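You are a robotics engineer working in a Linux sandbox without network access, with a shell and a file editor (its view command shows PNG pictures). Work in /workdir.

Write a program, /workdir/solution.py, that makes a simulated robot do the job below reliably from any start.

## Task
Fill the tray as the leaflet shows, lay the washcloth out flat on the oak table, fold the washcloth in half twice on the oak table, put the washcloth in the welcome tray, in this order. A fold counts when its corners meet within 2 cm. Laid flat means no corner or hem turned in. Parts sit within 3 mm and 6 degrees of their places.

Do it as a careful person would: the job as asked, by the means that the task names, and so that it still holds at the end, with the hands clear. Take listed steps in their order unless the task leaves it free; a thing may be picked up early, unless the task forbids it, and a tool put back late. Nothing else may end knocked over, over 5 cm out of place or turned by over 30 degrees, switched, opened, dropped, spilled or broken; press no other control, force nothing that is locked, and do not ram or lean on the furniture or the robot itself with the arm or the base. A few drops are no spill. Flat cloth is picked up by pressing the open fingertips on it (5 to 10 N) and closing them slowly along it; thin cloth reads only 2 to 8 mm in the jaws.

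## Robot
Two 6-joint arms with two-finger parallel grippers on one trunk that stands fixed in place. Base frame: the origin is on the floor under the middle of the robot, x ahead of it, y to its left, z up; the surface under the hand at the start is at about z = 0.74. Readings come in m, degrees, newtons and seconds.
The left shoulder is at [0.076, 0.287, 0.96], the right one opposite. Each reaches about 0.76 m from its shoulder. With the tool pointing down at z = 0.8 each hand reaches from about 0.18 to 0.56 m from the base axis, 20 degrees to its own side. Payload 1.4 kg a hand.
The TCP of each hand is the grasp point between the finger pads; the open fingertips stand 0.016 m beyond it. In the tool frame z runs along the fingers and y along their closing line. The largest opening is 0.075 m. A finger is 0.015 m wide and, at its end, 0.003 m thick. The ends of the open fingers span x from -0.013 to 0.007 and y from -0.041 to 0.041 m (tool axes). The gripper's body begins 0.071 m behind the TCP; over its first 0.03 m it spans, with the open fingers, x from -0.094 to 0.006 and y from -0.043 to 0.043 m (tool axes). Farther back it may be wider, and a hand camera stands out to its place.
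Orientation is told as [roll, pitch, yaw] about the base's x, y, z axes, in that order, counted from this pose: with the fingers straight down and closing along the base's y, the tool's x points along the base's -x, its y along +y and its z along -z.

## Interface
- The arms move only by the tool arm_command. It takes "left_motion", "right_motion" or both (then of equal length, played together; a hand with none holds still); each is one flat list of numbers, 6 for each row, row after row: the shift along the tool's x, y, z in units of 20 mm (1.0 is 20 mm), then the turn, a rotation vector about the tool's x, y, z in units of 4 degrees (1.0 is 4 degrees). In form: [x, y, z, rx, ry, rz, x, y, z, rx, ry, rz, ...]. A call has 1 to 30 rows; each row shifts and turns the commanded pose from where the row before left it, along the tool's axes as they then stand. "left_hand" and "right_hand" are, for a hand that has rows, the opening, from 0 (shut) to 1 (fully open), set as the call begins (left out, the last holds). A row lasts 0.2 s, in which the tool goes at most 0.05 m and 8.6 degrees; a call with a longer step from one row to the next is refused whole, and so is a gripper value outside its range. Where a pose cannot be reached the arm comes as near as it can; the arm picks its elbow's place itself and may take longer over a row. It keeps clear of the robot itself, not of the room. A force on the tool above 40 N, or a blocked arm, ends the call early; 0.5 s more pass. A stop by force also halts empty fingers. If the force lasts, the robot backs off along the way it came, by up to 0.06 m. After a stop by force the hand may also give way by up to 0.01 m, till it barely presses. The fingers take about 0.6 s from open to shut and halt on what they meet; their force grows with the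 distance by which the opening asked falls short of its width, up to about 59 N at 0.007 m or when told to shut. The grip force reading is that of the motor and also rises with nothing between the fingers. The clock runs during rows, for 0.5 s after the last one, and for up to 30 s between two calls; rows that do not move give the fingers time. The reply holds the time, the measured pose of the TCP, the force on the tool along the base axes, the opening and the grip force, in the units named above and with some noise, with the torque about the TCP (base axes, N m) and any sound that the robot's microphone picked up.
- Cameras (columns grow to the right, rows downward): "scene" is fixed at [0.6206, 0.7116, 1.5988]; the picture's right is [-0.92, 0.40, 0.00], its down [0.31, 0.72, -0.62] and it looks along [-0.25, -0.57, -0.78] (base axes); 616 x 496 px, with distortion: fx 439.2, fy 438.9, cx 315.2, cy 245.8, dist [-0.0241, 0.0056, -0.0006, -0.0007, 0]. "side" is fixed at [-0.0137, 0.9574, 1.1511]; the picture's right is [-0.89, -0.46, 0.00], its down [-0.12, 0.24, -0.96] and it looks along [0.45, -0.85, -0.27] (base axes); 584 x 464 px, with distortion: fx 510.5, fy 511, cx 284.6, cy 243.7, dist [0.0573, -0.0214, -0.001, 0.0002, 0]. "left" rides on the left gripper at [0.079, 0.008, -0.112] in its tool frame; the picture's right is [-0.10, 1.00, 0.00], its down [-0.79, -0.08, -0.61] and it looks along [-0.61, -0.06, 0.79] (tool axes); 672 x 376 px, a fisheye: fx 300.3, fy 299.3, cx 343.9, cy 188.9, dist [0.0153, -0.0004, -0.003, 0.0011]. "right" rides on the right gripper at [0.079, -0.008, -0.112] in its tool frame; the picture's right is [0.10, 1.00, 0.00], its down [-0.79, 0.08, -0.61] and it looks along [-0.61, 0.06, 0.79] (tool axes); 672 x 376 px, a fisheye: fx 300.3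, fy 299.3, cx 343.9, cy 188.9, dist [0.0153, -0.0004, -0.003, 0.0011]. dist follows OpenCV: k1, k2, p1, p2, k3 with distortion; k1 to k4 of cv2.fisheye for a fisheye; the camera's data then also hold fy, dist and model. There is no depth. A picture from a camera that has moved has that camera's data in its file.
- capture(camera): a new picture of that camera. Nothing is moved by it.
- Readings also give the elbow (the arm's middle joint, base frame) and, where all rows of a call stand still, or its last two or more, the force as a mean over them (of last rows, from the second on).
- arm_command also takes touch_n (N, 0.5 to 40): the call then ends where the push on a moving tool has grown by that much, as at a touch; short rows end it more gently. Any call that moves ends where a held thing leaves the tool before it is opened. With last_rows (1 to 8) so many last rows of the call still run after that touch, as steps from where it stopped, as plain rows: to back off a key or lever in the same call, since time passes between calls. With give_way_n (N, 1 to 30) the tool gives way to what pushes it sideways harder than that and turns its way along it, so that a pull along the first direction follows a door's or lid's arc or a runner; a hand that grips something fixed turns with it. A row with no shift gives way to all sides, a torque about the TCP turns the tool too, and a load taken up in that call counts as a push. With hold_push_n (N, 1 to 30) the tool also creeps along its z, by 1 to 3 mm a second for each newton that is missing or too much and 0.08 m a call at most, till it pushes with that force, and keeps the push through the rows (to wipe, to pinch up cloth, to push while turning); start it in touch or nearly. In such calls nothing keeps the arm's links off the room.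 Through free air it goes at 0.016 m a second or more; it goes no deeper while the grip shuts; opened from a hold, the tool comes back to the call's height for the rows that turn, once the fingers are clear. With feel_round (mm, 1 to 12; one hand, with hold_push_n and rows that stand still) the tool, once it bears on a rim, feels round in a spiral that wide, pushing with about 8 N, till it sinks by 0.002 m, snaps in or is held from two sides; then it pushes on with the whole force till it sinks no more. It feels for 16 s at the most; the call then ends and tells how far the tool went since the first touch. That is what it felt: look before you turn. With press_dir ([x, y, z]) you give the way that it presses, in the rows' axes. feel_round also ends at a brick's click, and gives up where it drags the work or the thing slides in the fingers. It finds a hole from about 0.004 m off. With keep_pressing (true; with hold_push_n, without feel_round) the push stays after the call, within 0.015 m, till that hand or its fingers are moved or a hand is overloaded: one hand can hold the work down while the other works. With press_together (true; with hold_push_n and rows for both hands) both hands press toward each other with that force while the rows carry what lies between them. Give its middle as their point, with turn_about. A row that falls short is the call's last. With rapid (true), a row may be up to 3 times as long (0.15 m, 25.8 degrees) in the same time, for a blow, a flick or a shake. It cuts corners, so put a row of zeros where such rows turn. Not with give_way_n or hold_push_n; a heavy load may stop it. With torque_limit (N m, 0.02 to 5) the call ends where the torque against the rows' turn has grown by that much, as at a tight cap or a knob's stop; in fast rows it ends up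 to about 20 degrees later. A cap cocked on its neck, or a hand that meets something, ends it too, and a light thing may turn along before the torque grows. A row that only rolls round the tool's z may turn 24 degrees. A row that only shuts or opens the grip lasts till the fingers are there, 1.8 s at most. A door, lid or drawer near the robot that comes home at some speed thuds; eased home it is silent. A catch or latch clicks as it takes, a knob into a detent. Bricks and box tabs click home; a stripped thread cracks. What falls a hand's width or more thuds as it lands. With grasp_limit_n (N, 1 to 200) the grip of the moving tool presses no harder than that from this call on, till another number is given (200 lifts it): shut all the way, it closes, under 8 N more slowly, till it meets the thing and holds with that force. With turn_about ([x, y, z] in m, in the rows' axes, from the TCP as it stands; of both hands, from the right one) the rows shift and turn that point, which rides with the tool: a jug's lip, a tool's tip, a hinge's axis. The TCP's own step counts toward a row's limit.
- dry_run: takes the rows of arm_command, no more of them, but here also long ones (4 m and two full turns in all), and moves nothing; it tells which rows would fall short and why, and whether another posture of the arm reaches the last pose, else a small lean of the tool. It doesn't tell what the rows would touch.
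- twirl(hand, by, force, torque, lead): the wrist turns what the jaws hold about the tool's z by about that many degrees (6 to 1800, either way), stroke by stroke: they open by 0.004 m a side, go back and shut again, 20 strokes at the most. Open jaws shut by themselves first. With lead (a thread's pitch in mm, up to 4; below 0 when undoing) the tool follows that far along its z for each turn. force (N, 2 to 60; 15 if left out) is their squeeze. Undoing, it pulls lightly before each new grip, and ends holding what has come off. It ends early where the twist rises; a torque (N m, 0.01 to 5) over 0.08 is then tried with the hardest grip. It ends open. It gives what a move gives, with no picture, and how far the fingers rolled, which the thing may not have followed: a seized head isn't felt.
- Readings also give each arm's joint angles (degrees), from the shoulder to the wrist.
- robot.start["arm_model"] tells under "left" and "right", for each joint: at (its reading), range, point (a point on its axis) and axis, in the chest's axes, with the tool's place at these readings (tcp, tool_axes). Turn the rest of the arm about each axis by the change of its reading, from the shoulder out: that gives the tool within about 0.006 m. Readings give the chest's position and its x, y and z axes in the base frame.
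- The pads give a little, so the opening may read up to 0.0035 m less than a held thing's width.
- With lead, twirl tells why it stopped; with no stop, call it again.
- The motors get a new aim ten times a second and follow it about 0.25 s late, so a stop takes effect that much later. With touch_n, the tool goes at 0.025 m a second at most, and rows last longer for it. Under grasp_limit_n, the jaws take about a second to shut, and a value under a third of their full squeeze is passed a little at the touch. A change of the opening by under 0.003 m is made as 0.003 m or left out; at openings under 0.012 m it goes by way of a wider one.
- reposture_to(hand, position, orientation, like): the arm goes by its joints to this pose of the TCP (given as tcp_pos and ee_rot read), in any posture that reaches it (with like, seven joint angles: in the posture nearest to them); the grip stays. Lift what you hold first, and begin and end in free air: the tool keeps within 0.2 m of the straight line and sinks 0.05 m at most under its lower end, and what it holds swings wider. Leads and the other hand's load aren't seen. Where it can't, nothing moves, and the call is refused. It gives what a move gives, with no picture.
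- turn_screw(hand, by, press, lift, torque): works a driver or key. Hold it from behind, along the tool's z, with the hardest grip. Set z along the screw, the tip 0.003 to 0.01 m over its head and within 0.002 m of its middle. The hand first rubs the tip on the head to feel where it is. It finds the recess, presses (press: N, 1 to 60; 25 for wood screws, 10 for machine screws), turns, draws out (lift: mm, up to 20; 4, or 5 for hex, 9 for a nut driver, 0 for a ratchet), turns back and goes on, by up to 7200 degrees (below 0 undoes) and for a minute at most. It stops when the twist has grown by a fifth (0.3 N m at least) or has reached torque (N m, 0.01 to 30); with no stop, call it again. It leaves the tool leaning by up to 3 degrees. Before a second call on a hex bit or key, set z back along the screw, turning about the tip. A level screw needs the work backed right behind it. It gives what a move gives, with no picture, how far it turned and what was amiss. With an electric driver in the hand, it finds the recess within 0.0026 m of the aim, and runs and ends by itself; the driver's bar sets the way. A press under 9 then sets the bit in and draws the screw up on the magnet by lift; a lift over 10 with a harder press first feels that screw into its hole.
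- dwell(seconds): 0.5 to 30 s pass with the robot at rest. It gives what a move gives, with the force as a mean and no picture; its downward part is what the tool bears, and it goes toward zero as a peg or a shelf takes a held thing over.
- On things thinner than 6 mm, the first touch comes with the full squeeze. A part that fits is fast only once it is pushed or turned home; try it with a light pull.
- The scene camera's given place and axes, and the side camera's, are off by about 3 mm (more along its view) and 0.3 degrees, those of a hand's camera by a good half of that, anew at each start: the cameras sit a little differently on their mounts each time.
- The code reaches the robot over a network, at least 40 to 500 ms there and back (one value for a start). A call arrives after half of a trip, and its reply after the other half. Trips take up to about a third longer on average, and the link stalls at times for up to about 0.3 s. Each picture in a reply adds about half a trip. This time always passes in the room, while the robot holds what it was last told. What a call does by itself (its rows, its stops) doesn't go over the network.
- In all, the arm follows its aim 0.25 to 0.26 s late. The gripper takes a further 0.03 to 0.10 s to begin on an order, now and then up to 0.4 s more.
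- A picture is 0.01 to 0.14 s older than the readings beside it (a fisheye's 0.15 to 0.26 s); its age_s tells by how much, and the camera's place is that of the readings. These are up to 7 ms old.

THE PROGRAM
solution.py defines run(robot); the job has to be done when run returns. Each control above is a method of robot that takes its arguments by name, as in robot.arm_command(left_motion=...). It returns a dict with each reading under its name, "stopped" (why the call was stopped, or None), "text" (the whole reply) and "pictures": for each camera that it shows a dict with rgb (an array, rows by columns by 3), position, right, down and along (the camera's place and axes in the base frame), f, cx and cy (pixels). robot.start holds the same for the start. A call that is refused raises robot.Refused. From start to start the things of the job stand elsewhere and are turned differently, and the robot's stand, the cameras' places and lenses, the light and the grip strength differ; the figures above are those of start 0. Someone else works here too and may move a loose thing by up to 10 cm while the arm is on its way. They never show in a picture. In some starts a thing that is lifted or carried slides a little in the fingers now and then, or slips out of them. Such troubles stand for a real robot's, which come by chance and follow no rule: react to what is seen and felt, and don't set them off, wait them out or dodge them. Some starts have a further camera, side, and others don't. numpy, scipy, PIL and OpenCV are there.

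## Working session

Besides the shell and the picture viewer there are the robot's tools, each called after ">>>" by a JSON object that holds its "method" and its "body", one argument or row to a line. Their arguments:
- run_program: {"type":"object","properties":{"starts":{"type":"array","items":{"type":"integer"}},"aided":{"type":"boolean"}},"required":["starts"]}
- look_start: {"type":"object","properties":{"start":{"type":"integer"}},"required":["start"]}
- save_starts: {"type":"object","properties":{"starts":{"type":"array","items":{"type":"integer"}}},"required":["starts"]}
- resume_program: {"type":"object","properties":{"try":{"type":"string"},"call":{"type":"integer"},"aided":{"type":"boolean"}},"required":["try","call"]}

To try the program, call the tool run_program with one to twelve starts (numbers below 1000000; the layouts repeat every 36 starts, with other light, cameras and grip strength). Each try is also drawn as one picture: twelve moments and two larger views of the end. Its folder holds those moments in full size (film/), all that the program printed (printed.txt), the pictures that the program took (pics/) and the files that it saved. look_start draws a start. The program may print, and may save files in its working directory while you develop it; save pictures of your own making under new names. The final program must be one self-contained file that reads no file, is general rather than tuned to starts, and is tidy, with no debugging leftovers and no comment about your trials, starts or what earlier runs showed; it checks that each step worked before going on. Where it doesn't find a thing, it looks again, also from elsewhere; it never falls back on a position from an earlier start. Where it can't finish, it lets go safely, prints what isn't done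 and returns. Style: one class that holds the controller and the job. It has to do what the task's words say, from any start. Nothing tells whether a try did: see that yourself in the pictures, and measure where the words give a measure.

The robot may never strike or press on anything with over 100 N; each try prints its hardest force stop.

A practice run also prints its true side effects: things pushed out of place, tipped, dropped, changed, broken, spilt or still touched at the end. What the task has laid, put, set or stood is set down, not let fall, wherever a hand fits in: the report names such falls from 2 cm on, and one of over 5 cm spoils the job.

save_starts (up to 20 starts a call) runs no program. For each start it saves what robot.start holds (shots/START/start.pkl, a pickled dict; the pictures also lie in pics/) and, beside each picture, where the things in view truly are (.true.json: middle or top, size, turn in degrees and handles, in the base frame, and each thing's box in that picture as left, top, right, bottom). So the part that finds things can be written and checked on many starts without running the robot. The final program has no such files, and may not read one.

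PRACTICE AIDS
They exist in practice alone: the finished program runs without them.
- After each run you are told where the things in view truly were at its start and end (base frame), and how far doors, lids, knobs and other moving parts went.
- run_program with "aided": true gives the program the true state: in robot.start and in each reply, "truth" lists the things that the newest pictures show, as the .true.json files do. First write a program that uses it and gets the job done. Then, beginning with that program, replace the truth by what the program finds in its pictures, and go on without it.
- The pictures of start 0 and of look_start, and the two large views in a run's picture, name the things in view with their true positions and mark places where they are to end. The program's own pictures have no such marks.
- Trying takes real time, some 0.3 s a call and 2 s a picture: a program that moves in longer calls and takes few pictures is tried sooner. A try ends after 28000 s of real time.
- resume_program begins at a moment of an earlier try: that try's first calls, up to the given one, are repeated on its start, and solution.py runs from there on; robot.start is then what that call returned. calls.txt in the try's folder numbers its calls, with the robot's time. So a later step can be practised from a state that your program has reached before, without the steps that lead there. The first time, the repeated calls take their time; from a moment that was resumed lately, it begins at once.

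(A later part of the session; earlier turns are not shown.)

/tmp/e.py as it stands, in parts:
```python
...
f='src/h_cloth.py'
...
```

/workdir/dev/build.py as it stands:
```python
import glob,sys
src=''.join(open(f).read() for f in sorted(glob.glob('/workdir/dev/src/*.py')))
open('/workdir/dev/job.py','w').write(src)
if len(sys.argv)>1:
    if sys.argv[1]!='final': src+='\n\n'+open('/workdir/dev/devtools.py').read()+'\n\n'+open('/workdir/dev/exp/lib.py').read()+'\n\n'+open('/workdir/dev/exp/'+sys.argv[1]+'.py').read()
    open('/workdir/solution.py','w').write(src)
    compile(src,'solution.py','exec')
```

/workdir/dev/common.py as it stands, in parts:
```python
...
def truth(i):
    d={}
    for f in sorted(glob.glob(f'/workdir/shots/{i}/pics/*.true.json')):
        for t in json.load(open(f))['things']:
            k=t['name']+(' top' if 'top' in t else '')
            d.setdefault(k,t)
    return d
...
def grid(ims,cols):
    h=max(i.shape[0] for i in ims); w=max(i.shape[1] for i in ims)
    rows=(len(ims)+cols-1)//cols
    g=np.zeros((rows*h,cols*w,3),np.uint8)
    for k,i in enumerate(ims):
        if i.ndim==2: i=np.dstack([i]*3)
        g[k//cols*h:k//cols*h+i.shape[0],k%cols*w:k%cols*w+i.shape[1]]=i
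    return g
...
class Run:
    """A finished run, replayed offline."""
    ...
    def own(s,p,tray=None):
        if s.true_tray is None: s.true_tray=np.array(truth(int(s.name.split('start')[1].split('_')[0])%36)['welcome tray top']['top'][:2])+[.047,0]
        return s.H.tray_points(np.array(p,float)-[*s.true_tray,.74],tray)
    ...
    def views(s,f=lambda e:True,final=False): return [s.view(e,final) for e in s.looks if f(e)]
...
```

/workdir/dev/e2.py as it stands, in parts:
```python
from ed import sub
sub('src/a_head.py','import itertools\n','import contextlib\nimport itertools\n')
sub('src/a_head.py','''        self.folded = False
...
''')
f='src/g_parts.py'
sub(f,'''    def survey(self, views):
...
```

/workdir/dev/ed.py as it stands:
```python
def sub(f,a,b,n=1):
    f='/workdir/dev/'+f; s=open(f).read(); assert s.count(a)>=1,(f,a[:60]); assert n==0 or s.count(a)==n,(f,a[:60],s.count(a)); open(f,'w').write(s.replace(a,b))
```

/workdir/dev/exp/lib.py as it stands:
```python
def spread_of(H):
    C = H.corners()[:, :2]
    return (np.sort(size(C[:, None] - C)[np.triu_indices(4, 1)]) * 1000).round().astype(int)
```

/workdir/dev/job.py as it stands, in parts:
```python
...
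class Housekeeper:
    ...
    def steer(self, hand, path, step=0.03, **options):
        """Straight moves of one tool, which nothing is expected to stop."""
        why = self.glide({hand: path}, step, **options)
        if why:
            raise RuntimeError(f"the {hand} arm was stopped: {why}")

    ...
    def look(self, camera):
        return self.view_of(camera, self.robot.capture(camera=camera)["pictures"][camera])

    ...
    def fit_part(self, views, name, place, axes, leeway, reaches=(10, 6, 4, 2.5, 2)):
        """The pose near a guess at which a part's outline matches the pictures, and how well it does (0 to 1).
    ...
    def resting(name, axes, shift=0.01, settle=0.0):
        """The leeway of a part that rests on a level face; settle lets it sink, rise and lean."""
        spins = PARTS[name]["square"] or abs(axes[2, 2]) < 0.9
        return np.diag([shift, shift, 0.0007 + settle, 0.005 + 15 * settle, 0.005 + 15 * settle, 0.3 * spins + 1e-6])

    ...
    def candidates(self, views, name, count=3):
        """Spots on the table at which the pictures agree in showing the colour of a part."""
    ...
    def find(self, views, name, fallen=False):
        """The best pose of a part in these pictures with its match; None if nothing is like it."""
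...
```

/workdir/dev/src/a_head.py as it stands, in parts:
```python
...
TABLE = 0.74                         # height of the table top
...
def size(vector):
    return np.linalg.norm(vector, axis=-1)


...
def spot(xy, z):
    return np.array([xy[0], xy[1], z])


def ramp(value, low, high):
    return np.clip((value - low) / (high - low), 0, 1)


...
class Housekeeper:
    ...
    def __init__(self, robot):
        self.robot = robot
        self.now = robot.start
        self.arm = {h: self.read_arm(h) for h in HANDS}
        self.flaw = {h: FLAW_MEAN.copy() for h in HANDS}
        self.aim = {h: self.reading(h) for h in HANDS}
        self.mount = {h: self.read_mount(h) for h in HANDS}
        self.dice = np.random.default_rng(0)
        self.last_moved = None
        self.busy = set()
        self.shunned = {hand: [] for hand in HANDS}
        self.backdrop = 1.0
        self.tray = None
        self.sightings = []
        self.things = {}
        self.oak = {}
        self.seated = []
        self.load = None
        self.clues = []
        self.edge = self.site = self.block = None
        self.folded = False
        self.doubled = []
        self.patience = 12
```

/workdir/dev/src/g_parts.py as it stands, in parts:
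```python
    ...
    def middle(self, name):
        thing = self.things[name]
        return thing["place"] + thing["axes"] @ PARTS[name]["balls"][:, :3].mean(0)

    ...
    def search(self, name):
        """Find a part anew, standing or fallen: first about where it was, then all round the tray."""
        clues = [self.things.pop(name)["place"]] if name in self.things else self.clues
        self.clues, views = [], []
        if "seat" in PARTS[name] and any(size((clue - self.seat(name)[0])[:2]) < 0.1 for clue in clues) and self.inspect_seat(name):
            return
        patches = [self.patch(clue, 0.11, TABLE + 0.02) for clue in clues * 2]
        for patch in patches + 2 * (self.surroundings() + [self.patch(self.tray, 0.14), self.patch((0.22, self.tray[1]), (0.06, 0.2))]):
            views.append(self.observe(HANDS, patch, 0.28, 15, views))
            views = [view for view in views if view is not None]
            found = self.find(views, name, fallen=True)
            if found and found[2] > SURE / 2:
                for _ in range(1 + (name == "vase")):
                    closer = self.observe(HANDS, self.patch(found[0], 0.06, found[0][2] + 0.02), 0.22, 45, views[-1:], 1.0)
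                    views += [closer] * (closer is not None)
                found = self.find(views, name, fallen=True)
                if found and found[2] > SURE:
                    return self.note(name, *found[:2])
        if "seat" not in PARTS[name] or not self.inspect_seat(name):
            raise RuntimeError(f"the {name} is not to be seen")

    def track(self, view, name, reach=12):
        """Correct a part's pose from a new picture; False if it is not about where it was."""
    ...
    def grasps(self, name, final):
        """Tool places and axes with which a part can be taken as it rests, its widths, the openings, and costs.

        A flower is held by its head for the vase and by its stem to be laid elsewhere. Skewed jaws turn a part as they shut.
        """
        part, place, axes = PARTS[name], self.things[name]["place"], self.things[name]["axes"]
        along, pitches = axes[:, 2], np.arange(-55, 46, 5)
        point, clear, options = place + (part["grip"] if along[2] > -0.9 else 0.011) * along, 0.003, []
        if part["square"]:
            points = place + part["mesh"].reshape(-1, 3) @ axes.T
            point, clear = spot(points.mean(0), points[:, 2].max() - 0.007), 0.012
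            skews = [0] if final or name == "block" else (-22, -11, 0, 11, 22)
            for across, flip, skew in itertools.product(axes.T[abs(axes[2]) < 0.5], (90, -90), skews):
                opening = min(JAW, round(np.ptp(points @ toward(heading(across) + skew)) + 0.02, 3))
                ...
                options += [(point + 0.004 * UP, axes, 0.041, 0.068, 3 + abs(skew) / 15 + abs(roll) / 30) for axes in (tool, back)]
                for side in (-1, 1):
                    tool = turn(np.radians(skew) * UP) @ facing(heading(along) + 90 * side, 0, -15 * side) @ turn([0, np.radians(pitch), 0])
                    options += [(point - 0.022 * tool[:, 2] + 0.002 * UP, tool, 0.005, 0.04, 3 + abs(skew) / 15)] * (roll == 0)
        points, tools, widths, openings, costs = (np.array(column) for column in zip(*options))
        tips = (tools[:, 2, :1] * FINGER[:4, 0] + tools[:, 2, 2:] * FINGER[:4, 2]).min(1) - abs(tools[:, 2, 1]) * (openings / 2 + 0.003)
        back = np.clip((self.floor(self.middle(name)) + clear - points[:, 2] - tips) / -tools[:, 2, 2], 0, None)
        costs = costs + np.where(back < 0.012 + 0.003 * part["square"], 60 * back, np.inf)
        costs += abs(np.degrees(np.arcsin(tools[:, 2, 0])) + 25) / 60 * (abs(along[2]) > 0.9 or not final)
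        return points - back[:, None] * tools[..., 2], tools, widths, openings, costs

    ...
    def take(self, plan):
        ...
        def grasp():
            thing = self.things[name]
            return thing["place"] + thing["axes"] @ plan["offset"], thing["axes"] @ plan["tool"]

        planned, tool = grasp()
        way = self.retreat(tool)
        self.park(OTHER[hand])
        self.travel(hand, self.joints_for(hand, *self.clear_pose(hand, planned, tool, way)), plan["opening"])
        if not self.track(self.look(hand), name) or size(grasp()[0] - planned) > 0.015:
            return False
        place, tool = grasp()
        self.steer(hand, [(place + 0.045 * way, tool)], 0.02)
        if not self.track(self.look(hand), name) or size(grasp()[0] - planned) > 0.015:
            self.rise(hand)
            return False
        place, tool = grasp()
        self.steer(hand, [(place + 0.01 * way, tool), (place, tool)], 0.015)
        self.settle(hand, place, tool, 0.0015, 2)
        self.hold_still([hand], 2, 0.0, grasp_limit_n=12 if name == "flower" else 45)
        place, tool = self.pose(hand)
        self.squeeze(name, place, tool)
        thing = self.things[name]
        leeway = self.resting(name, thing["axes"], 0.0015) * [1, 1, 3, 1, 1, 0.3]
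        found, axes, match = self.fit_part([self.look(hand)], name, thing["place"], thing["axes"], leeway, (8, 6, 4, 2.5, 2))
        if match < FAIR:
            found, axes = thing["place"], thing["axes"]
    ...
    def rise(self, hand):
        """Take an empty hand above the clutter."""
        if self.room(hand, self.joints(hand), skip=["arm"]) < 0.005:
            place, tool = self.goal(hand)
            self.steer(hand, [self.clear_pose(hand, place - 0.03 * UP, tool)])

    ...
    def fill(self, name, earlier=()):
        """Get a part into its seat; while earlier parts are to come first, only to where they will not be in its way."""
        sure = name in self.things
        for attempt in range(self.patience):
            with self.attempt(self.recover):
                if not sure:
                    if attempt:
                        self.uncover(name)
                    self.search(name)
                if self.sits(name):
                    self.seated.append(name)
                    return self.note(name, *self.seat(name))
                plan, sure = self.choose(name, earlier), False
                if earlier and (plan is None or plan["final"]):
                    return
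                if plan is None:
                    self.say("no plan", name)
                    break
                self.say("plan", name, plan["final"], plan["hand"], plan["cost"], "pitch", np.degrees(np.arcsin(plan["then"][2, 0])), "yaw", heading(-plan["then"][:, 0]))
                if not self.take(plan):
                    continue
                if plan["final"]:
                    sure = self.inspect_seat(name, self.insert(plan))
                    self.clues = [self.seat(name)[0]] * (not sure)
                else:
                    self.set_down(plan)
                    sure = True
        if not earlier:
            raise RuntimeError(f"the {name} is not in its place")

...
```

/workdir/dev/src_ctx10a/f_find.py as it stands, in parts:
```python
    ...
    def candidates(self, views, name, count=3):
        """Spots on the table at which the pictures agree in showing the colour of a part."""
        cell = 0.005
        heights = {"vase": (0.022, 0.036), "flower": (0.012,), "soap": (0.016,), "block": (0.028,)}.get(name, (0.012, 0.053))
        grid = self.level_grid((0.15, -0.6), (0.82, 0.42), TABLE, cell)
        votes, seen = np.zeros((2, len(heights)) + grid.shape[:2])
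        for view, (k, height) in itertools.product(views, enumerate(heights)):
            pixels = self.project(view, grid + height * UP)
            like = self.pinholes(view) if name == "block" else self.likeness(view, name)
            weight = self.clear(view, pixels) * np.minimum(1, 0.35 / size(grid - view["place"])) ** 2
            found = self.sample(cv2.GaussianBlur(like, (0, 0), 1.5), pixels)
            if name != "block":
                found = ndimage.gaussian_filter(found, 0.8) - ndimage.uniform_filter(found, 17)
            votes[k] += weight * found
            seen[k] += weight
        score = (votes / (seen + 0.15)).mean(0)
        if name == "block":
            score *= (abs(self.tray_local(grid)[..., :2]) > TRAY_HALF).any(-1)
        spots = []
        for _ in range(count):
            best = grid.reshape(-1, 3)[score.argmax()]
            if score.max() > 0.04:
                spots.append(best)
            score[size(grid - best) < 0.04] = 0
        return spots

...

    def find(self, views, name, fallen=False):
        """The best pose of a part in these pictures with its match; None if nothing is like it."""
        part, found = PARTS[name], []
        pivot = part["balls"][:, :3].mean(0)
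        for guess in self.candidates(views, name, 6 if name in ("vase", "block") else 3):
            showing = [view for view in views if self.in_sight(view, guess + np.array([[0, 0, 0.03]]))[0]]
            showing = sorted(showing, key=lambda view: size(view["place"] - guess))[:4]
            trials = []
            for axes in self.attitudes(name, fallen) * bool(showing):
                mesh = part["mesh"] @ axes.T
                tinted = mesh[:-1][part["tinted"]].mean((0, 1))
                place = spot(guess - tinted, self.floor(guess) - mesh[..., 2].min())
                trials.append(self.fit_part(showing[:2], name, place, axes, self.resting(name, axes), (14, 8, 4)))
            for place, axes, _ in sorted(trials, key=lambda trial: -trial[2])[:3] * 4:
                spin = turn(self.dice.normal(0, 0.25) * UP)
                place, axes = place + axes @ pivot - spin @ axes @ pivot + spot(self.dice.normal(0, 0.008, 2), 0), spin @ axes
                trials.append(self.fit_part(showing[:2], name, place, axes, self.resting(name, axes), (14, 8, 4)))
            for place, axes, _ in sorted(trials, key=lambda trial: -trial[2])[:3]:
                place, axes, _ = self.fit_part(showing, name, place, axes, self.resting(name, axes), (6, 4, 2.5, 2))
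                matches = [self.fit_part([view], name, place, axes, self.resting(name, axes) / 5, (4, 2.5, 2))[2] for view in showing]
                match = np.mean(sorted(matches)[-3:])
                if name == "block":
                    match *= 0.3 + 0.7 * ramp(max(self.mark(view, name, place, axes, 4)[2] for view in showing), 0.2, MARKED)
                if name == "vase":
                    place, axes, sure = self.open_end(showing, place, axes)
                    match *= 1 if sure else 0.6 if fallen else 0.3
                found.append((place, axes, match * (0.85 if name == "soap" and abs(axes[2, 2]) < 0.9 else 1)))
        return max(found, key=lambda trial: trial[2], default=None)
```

View /workdir/v/a.png

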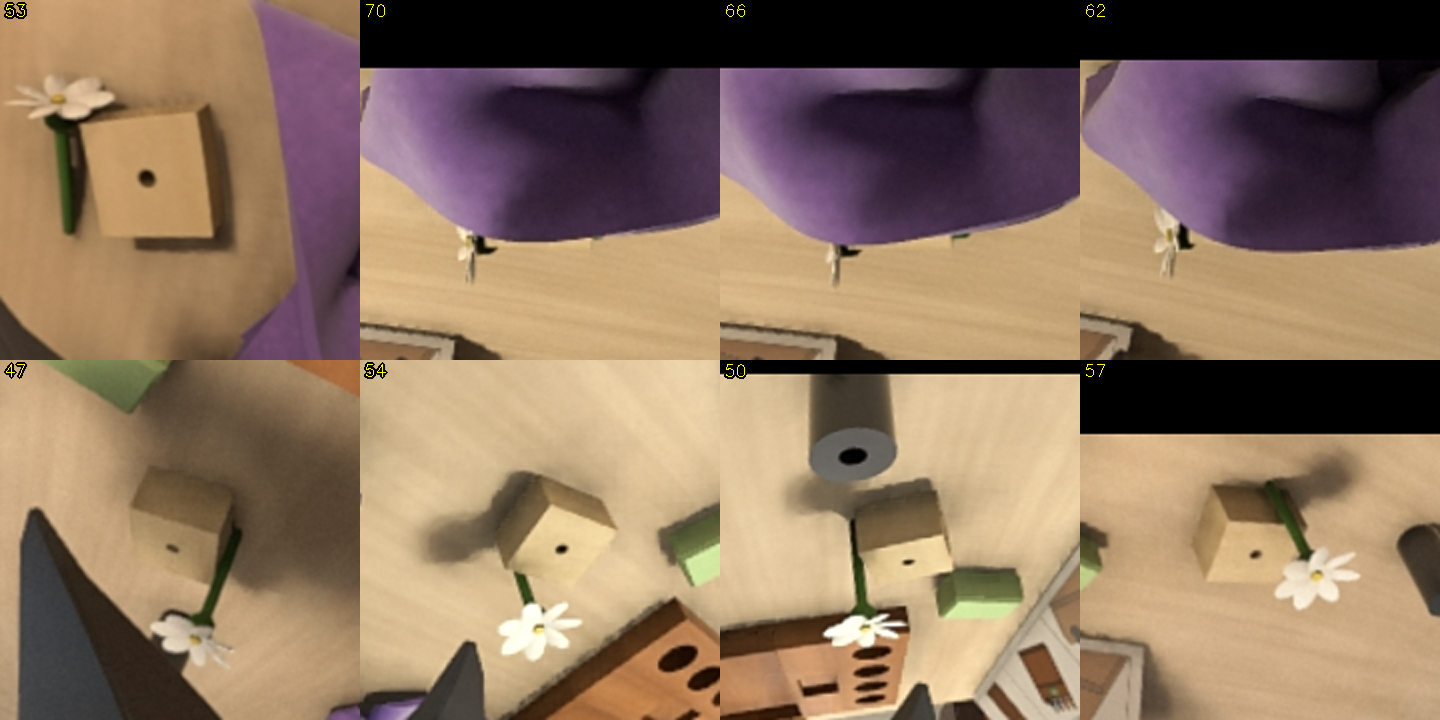

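```bash
cd /workdir/dev; python3 build.py; cat > t62.py <<'E'
from common import *
import job as jb
R=Run('041_start32'); H=R.H
V=R.views(lambda e:e['camera']!='scene' and 43<e['n']<60)
t=R.own([0.491,0.056,0.7405]); print(t)
for k in range(1,len(V)+1):
    c=H.candidates(V[:k],'flower'); f=H.find(V[:k],'flower',True)
    print(V[k-1]['n'],[((x-t)[:2]*1000).round() for x in c],None if f is None else (((f[0]-t)*1000).round(),round(f[1][2,2],2),round(f[2],2)),'| true', round(H.fit_part([V[k-1]],'flower',t,np.eye(3),H.resting('flower',np.eye(3)))[2],2))
E
python3 t62.py
```

```text
[0.478 0.053 0.741]
44 [array([102., -98.]), array([197., -83.]), array([ 247., -158.])] (array([ 52., -97.,   2.]), np.float64(0.26), np.float64(0.41)) | true 0.29
47 [array([102., -93.]), array([277., -63.]), array([202., -28.])] (array([ 102., -108.,   62.]), np.float64(-1.0), np.float64(0.21)) | true 0.78
50 [array([ 72., -83.]), array([ 107., -103.]), array([277., -63.])] (array([ 69., -47.,   1.]), np.float64(0.26), np.float64(0.16)) | true 0.46
52 [array([ 72., -83.]), array([ 107., -103.]), array([277., -63.])] (array([ 69., -47.,   1.]), np.float64(0.26), np.float64(0.16)) | true 0.69
54 [array([ 77., -88.]), array([282., -58.]), array([202., -28.])] (array([ 68., -49.,   1.]), np.float64(0.26), np.float64(0.2)) | true 0.27
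57 [array([ 77., -88.]), array([282., -58.]), array([-203., -453.])] (array([ 84., -54.,   2.]), np.float64(0.26), np.float64(0.17)) | true 0.77
59 [array([ 77., -88.]), array([282., -58.]), array([202., -28.])] (array([ 84., -51.,   2.]), np.float64(0.26), np.float64(0.19)) | true 0.0
```

```bash
cd /workdir/dev; cat > e4.py <<'E'
from ed import sub
f='src/f_find.py'
sub(f,'''        spots = []
        for _ in range(count):''','''        score *= grid[..., 0] < self.backdrop
        for other in self.things.keys() & {"soap"} - {name}:
            score *= size((grid - self.middle(other))[..., :2]) > 0.03
        spots = []
        for _ in range(count):''')
sub(f,'''    def find(self, views, name, fallen=False):
        """The best pose of a part in these pictures with its match; None if nothing is like it."""''','''    def find(self, views, name, fallen=False, clues=()):
        """The best pose of a part in these pictures, at a clue or elsewhere, with its match; None if nothing is like it."""''')
sub(f,'''        for guess in self.candidates(views, name, 6 if name in ("vase", "block") else 3):''','''        for guess in self.candidates(views, name, 6 if name in ("vase", "block") else 3) + [spot(clue, TABLE) for clue in clues]:''')
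f='src/g_parts.py'
sub(f,'''        clues = [self.things.pop(name)["place"]] if name in self.things else self.clues
        self.clues, views = [], []
''','''        clues = [self.middle(name)] if name in self.things else self.clues
        self.clues, views = [], []
        self.things.pop(name, None)
''')
sub(f,'self.find(views, name, fallen=True)','self.find(views, name, True, clues)',2)
sub(f,'''        costs += abs(np.degrees(np.arcsin(tools[:, 2, 0])) + 25)''','''        for middle, tool in self.blind:
            costs += 3 * ramp(size(tools[..., 0] - tool[:, 0]), 0.9, 0.4) * (size(middle - self.middle(name)) < 0.012)
        costs += abs(np.degrees(np.arcsin(tools[:, 2, 0])) + 25)''')
sub(f,'''        if not self.track(self.look(hand), name) or size(grasp()[0] - planned) > 0.015:
            return False
        place, tool = grasp()
        self.steer(hand, [(place + 0.045 * way, tool)], 0.02)
        if not self.track(self.look(hand), name) or size(grasp()[0] - planned) > 0.015:
            self.rise(hand)
            return False
        place, tool = grasp()
        self.steer(hand, [(place + 0.01 * way, tool), (place, tool)], 0.015)
''','''        for stations, step in (([0.045], 0.02), ([0.01, 0], 0.015)):
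            if not self.track(self.look(hand), name) or size(grasp()[0] - planned) > 0.015:
                self.blind.append((self.middle(name), tool))
                self.rise(hand)
                return False
            place, tool = grasp()
            self.steer(hand, [(place + far * way, tool) for far in stations], step)
''')
sub(f,'''Skewed jaws turn a part as they shut.
''','''Skewed jaws turn a part as they shut.
        A way from which the camera has failed to see the part costs more.
''')
sub('src/a_head.py','''        self.clues = []
''','''        self.clues = []
        self.blind = []
''')
sub('src/i_job.py','''                break
            with self.attempt''','''                break
            with self.attempt''')
E
python3 e4.py; python3 build.py; sed -i "s/f=H.find(V\[:k\],'flower',True)/H.things.pop('flower',0); f=H.find(V[:k],'flower',True,[t])/" t62.py; python3 t62.py; grep -n "missing" ../runs/021*/notes.txt | cut -c9-80
```

```text
[0.478 0.053 0.741]
44 [array([197., -83.]), array([ 242., -158.]), array([ 112., -108.])] (array([ 52., -97.,   2.]), np.float64(0.26), np.float64(0.4)) | true 0.29
47 [array([202., -28.]), array([ 242., -158.]), array([-13.,  82.])] (array([-1.,  0., -0.]), np.float64(1.0), np.float64(0.44)) | true 0.78
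50 [array([202., -28.]), array([ 67., -68.]), array([-328., -543.])] (array([-307., -507.,    2.]), np.float64(0.26), np.float64(0.63)) | true 0.46
52 [array([202., -28.]), array([ 67., -68.]), array([-328., -543.])] (array([-309., -510.,    2.]), np.float64(0.26), np.float64(0.66)) | true 0.69
54 [array([ 67., -68.]), array([202., -28.]), array([ 102., -118.])] (array([-1., -1.,  0.]), np.float64(1.0), np.float64(0.64)) | true 0.27
57 [array([-203., -453.]), array([202., -28.]), array([ 112., -108.])] (array([-1., -1., -0.]), np.float64(1.0), np.float64(0.65)) | true 0.77
59 [array([202., -28.]), array([ 112., -108.]), array([ 67., -68.])] (array([-1., -1., -0.]), np.float64(1.0), np.float64(0.65)) | true 0.0
021_start1/notes.txt:1:[37 t=98] missing []
021_start12/notes.txt:1:[37 t=77] missing []
021_start14/notes.txt:1:[37 t=88] missing []
021_start17/notes.txt:1:[38 t=83] missing []
021_start19/notes.txt:1:[37 t=80] missing []
021_start28/notes.txt:1:[37 t=74] missing ['flower']
021_start30/notes.txt:1:[37 t=85] missing ['flower']
021_start32/notes.txt:1:[37 t=94] missing []
021_start34/notes.txt:1:[37 t=81] missing []
021_start6/notes.txt:1:[37 t=71] missing []
```

```bash
cd /workdir/dev; python3 - <<'E'
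from common import *
for i in (0,1,2,12,28,35):
    T=truth(i); t=np.array(T['welcome tray top']['top'][:2])+[.047,0]; o=T['oak table top']; print(i,np.array(o['top'][:2])-t,o['size'])
P=np.array([np.array(truth(i)[n]['centre'][:2])-truth(i)['welcome tray top']['top'][:2]-[.047,0] for i in range(36) for n in ('monoi flask','lotion flask','bath salts flask','guest soap','bud vase','tiare flower') if n in truth(i)])
print(P.min(0),P.max(0))
E
```

```text
0 [0.145 0.55 ] [1.53, 0.68]
1 [0.145 0.55 ] [1.53, 0.68]
2 [0.145 0.55 ] [1.53, 0.68]
12 [0.145 0.55 ] [1.53, 0.68]
28 [0.145 0.55 ] [1.53, 0.68]
35 [0.145 0.55 ] [1.53, 0.68]
[-0.199 -0.216] [0.321 0.421]
```

```bash
cd /workdir/dev; python3 build.py all
```

```text
(no output)
```

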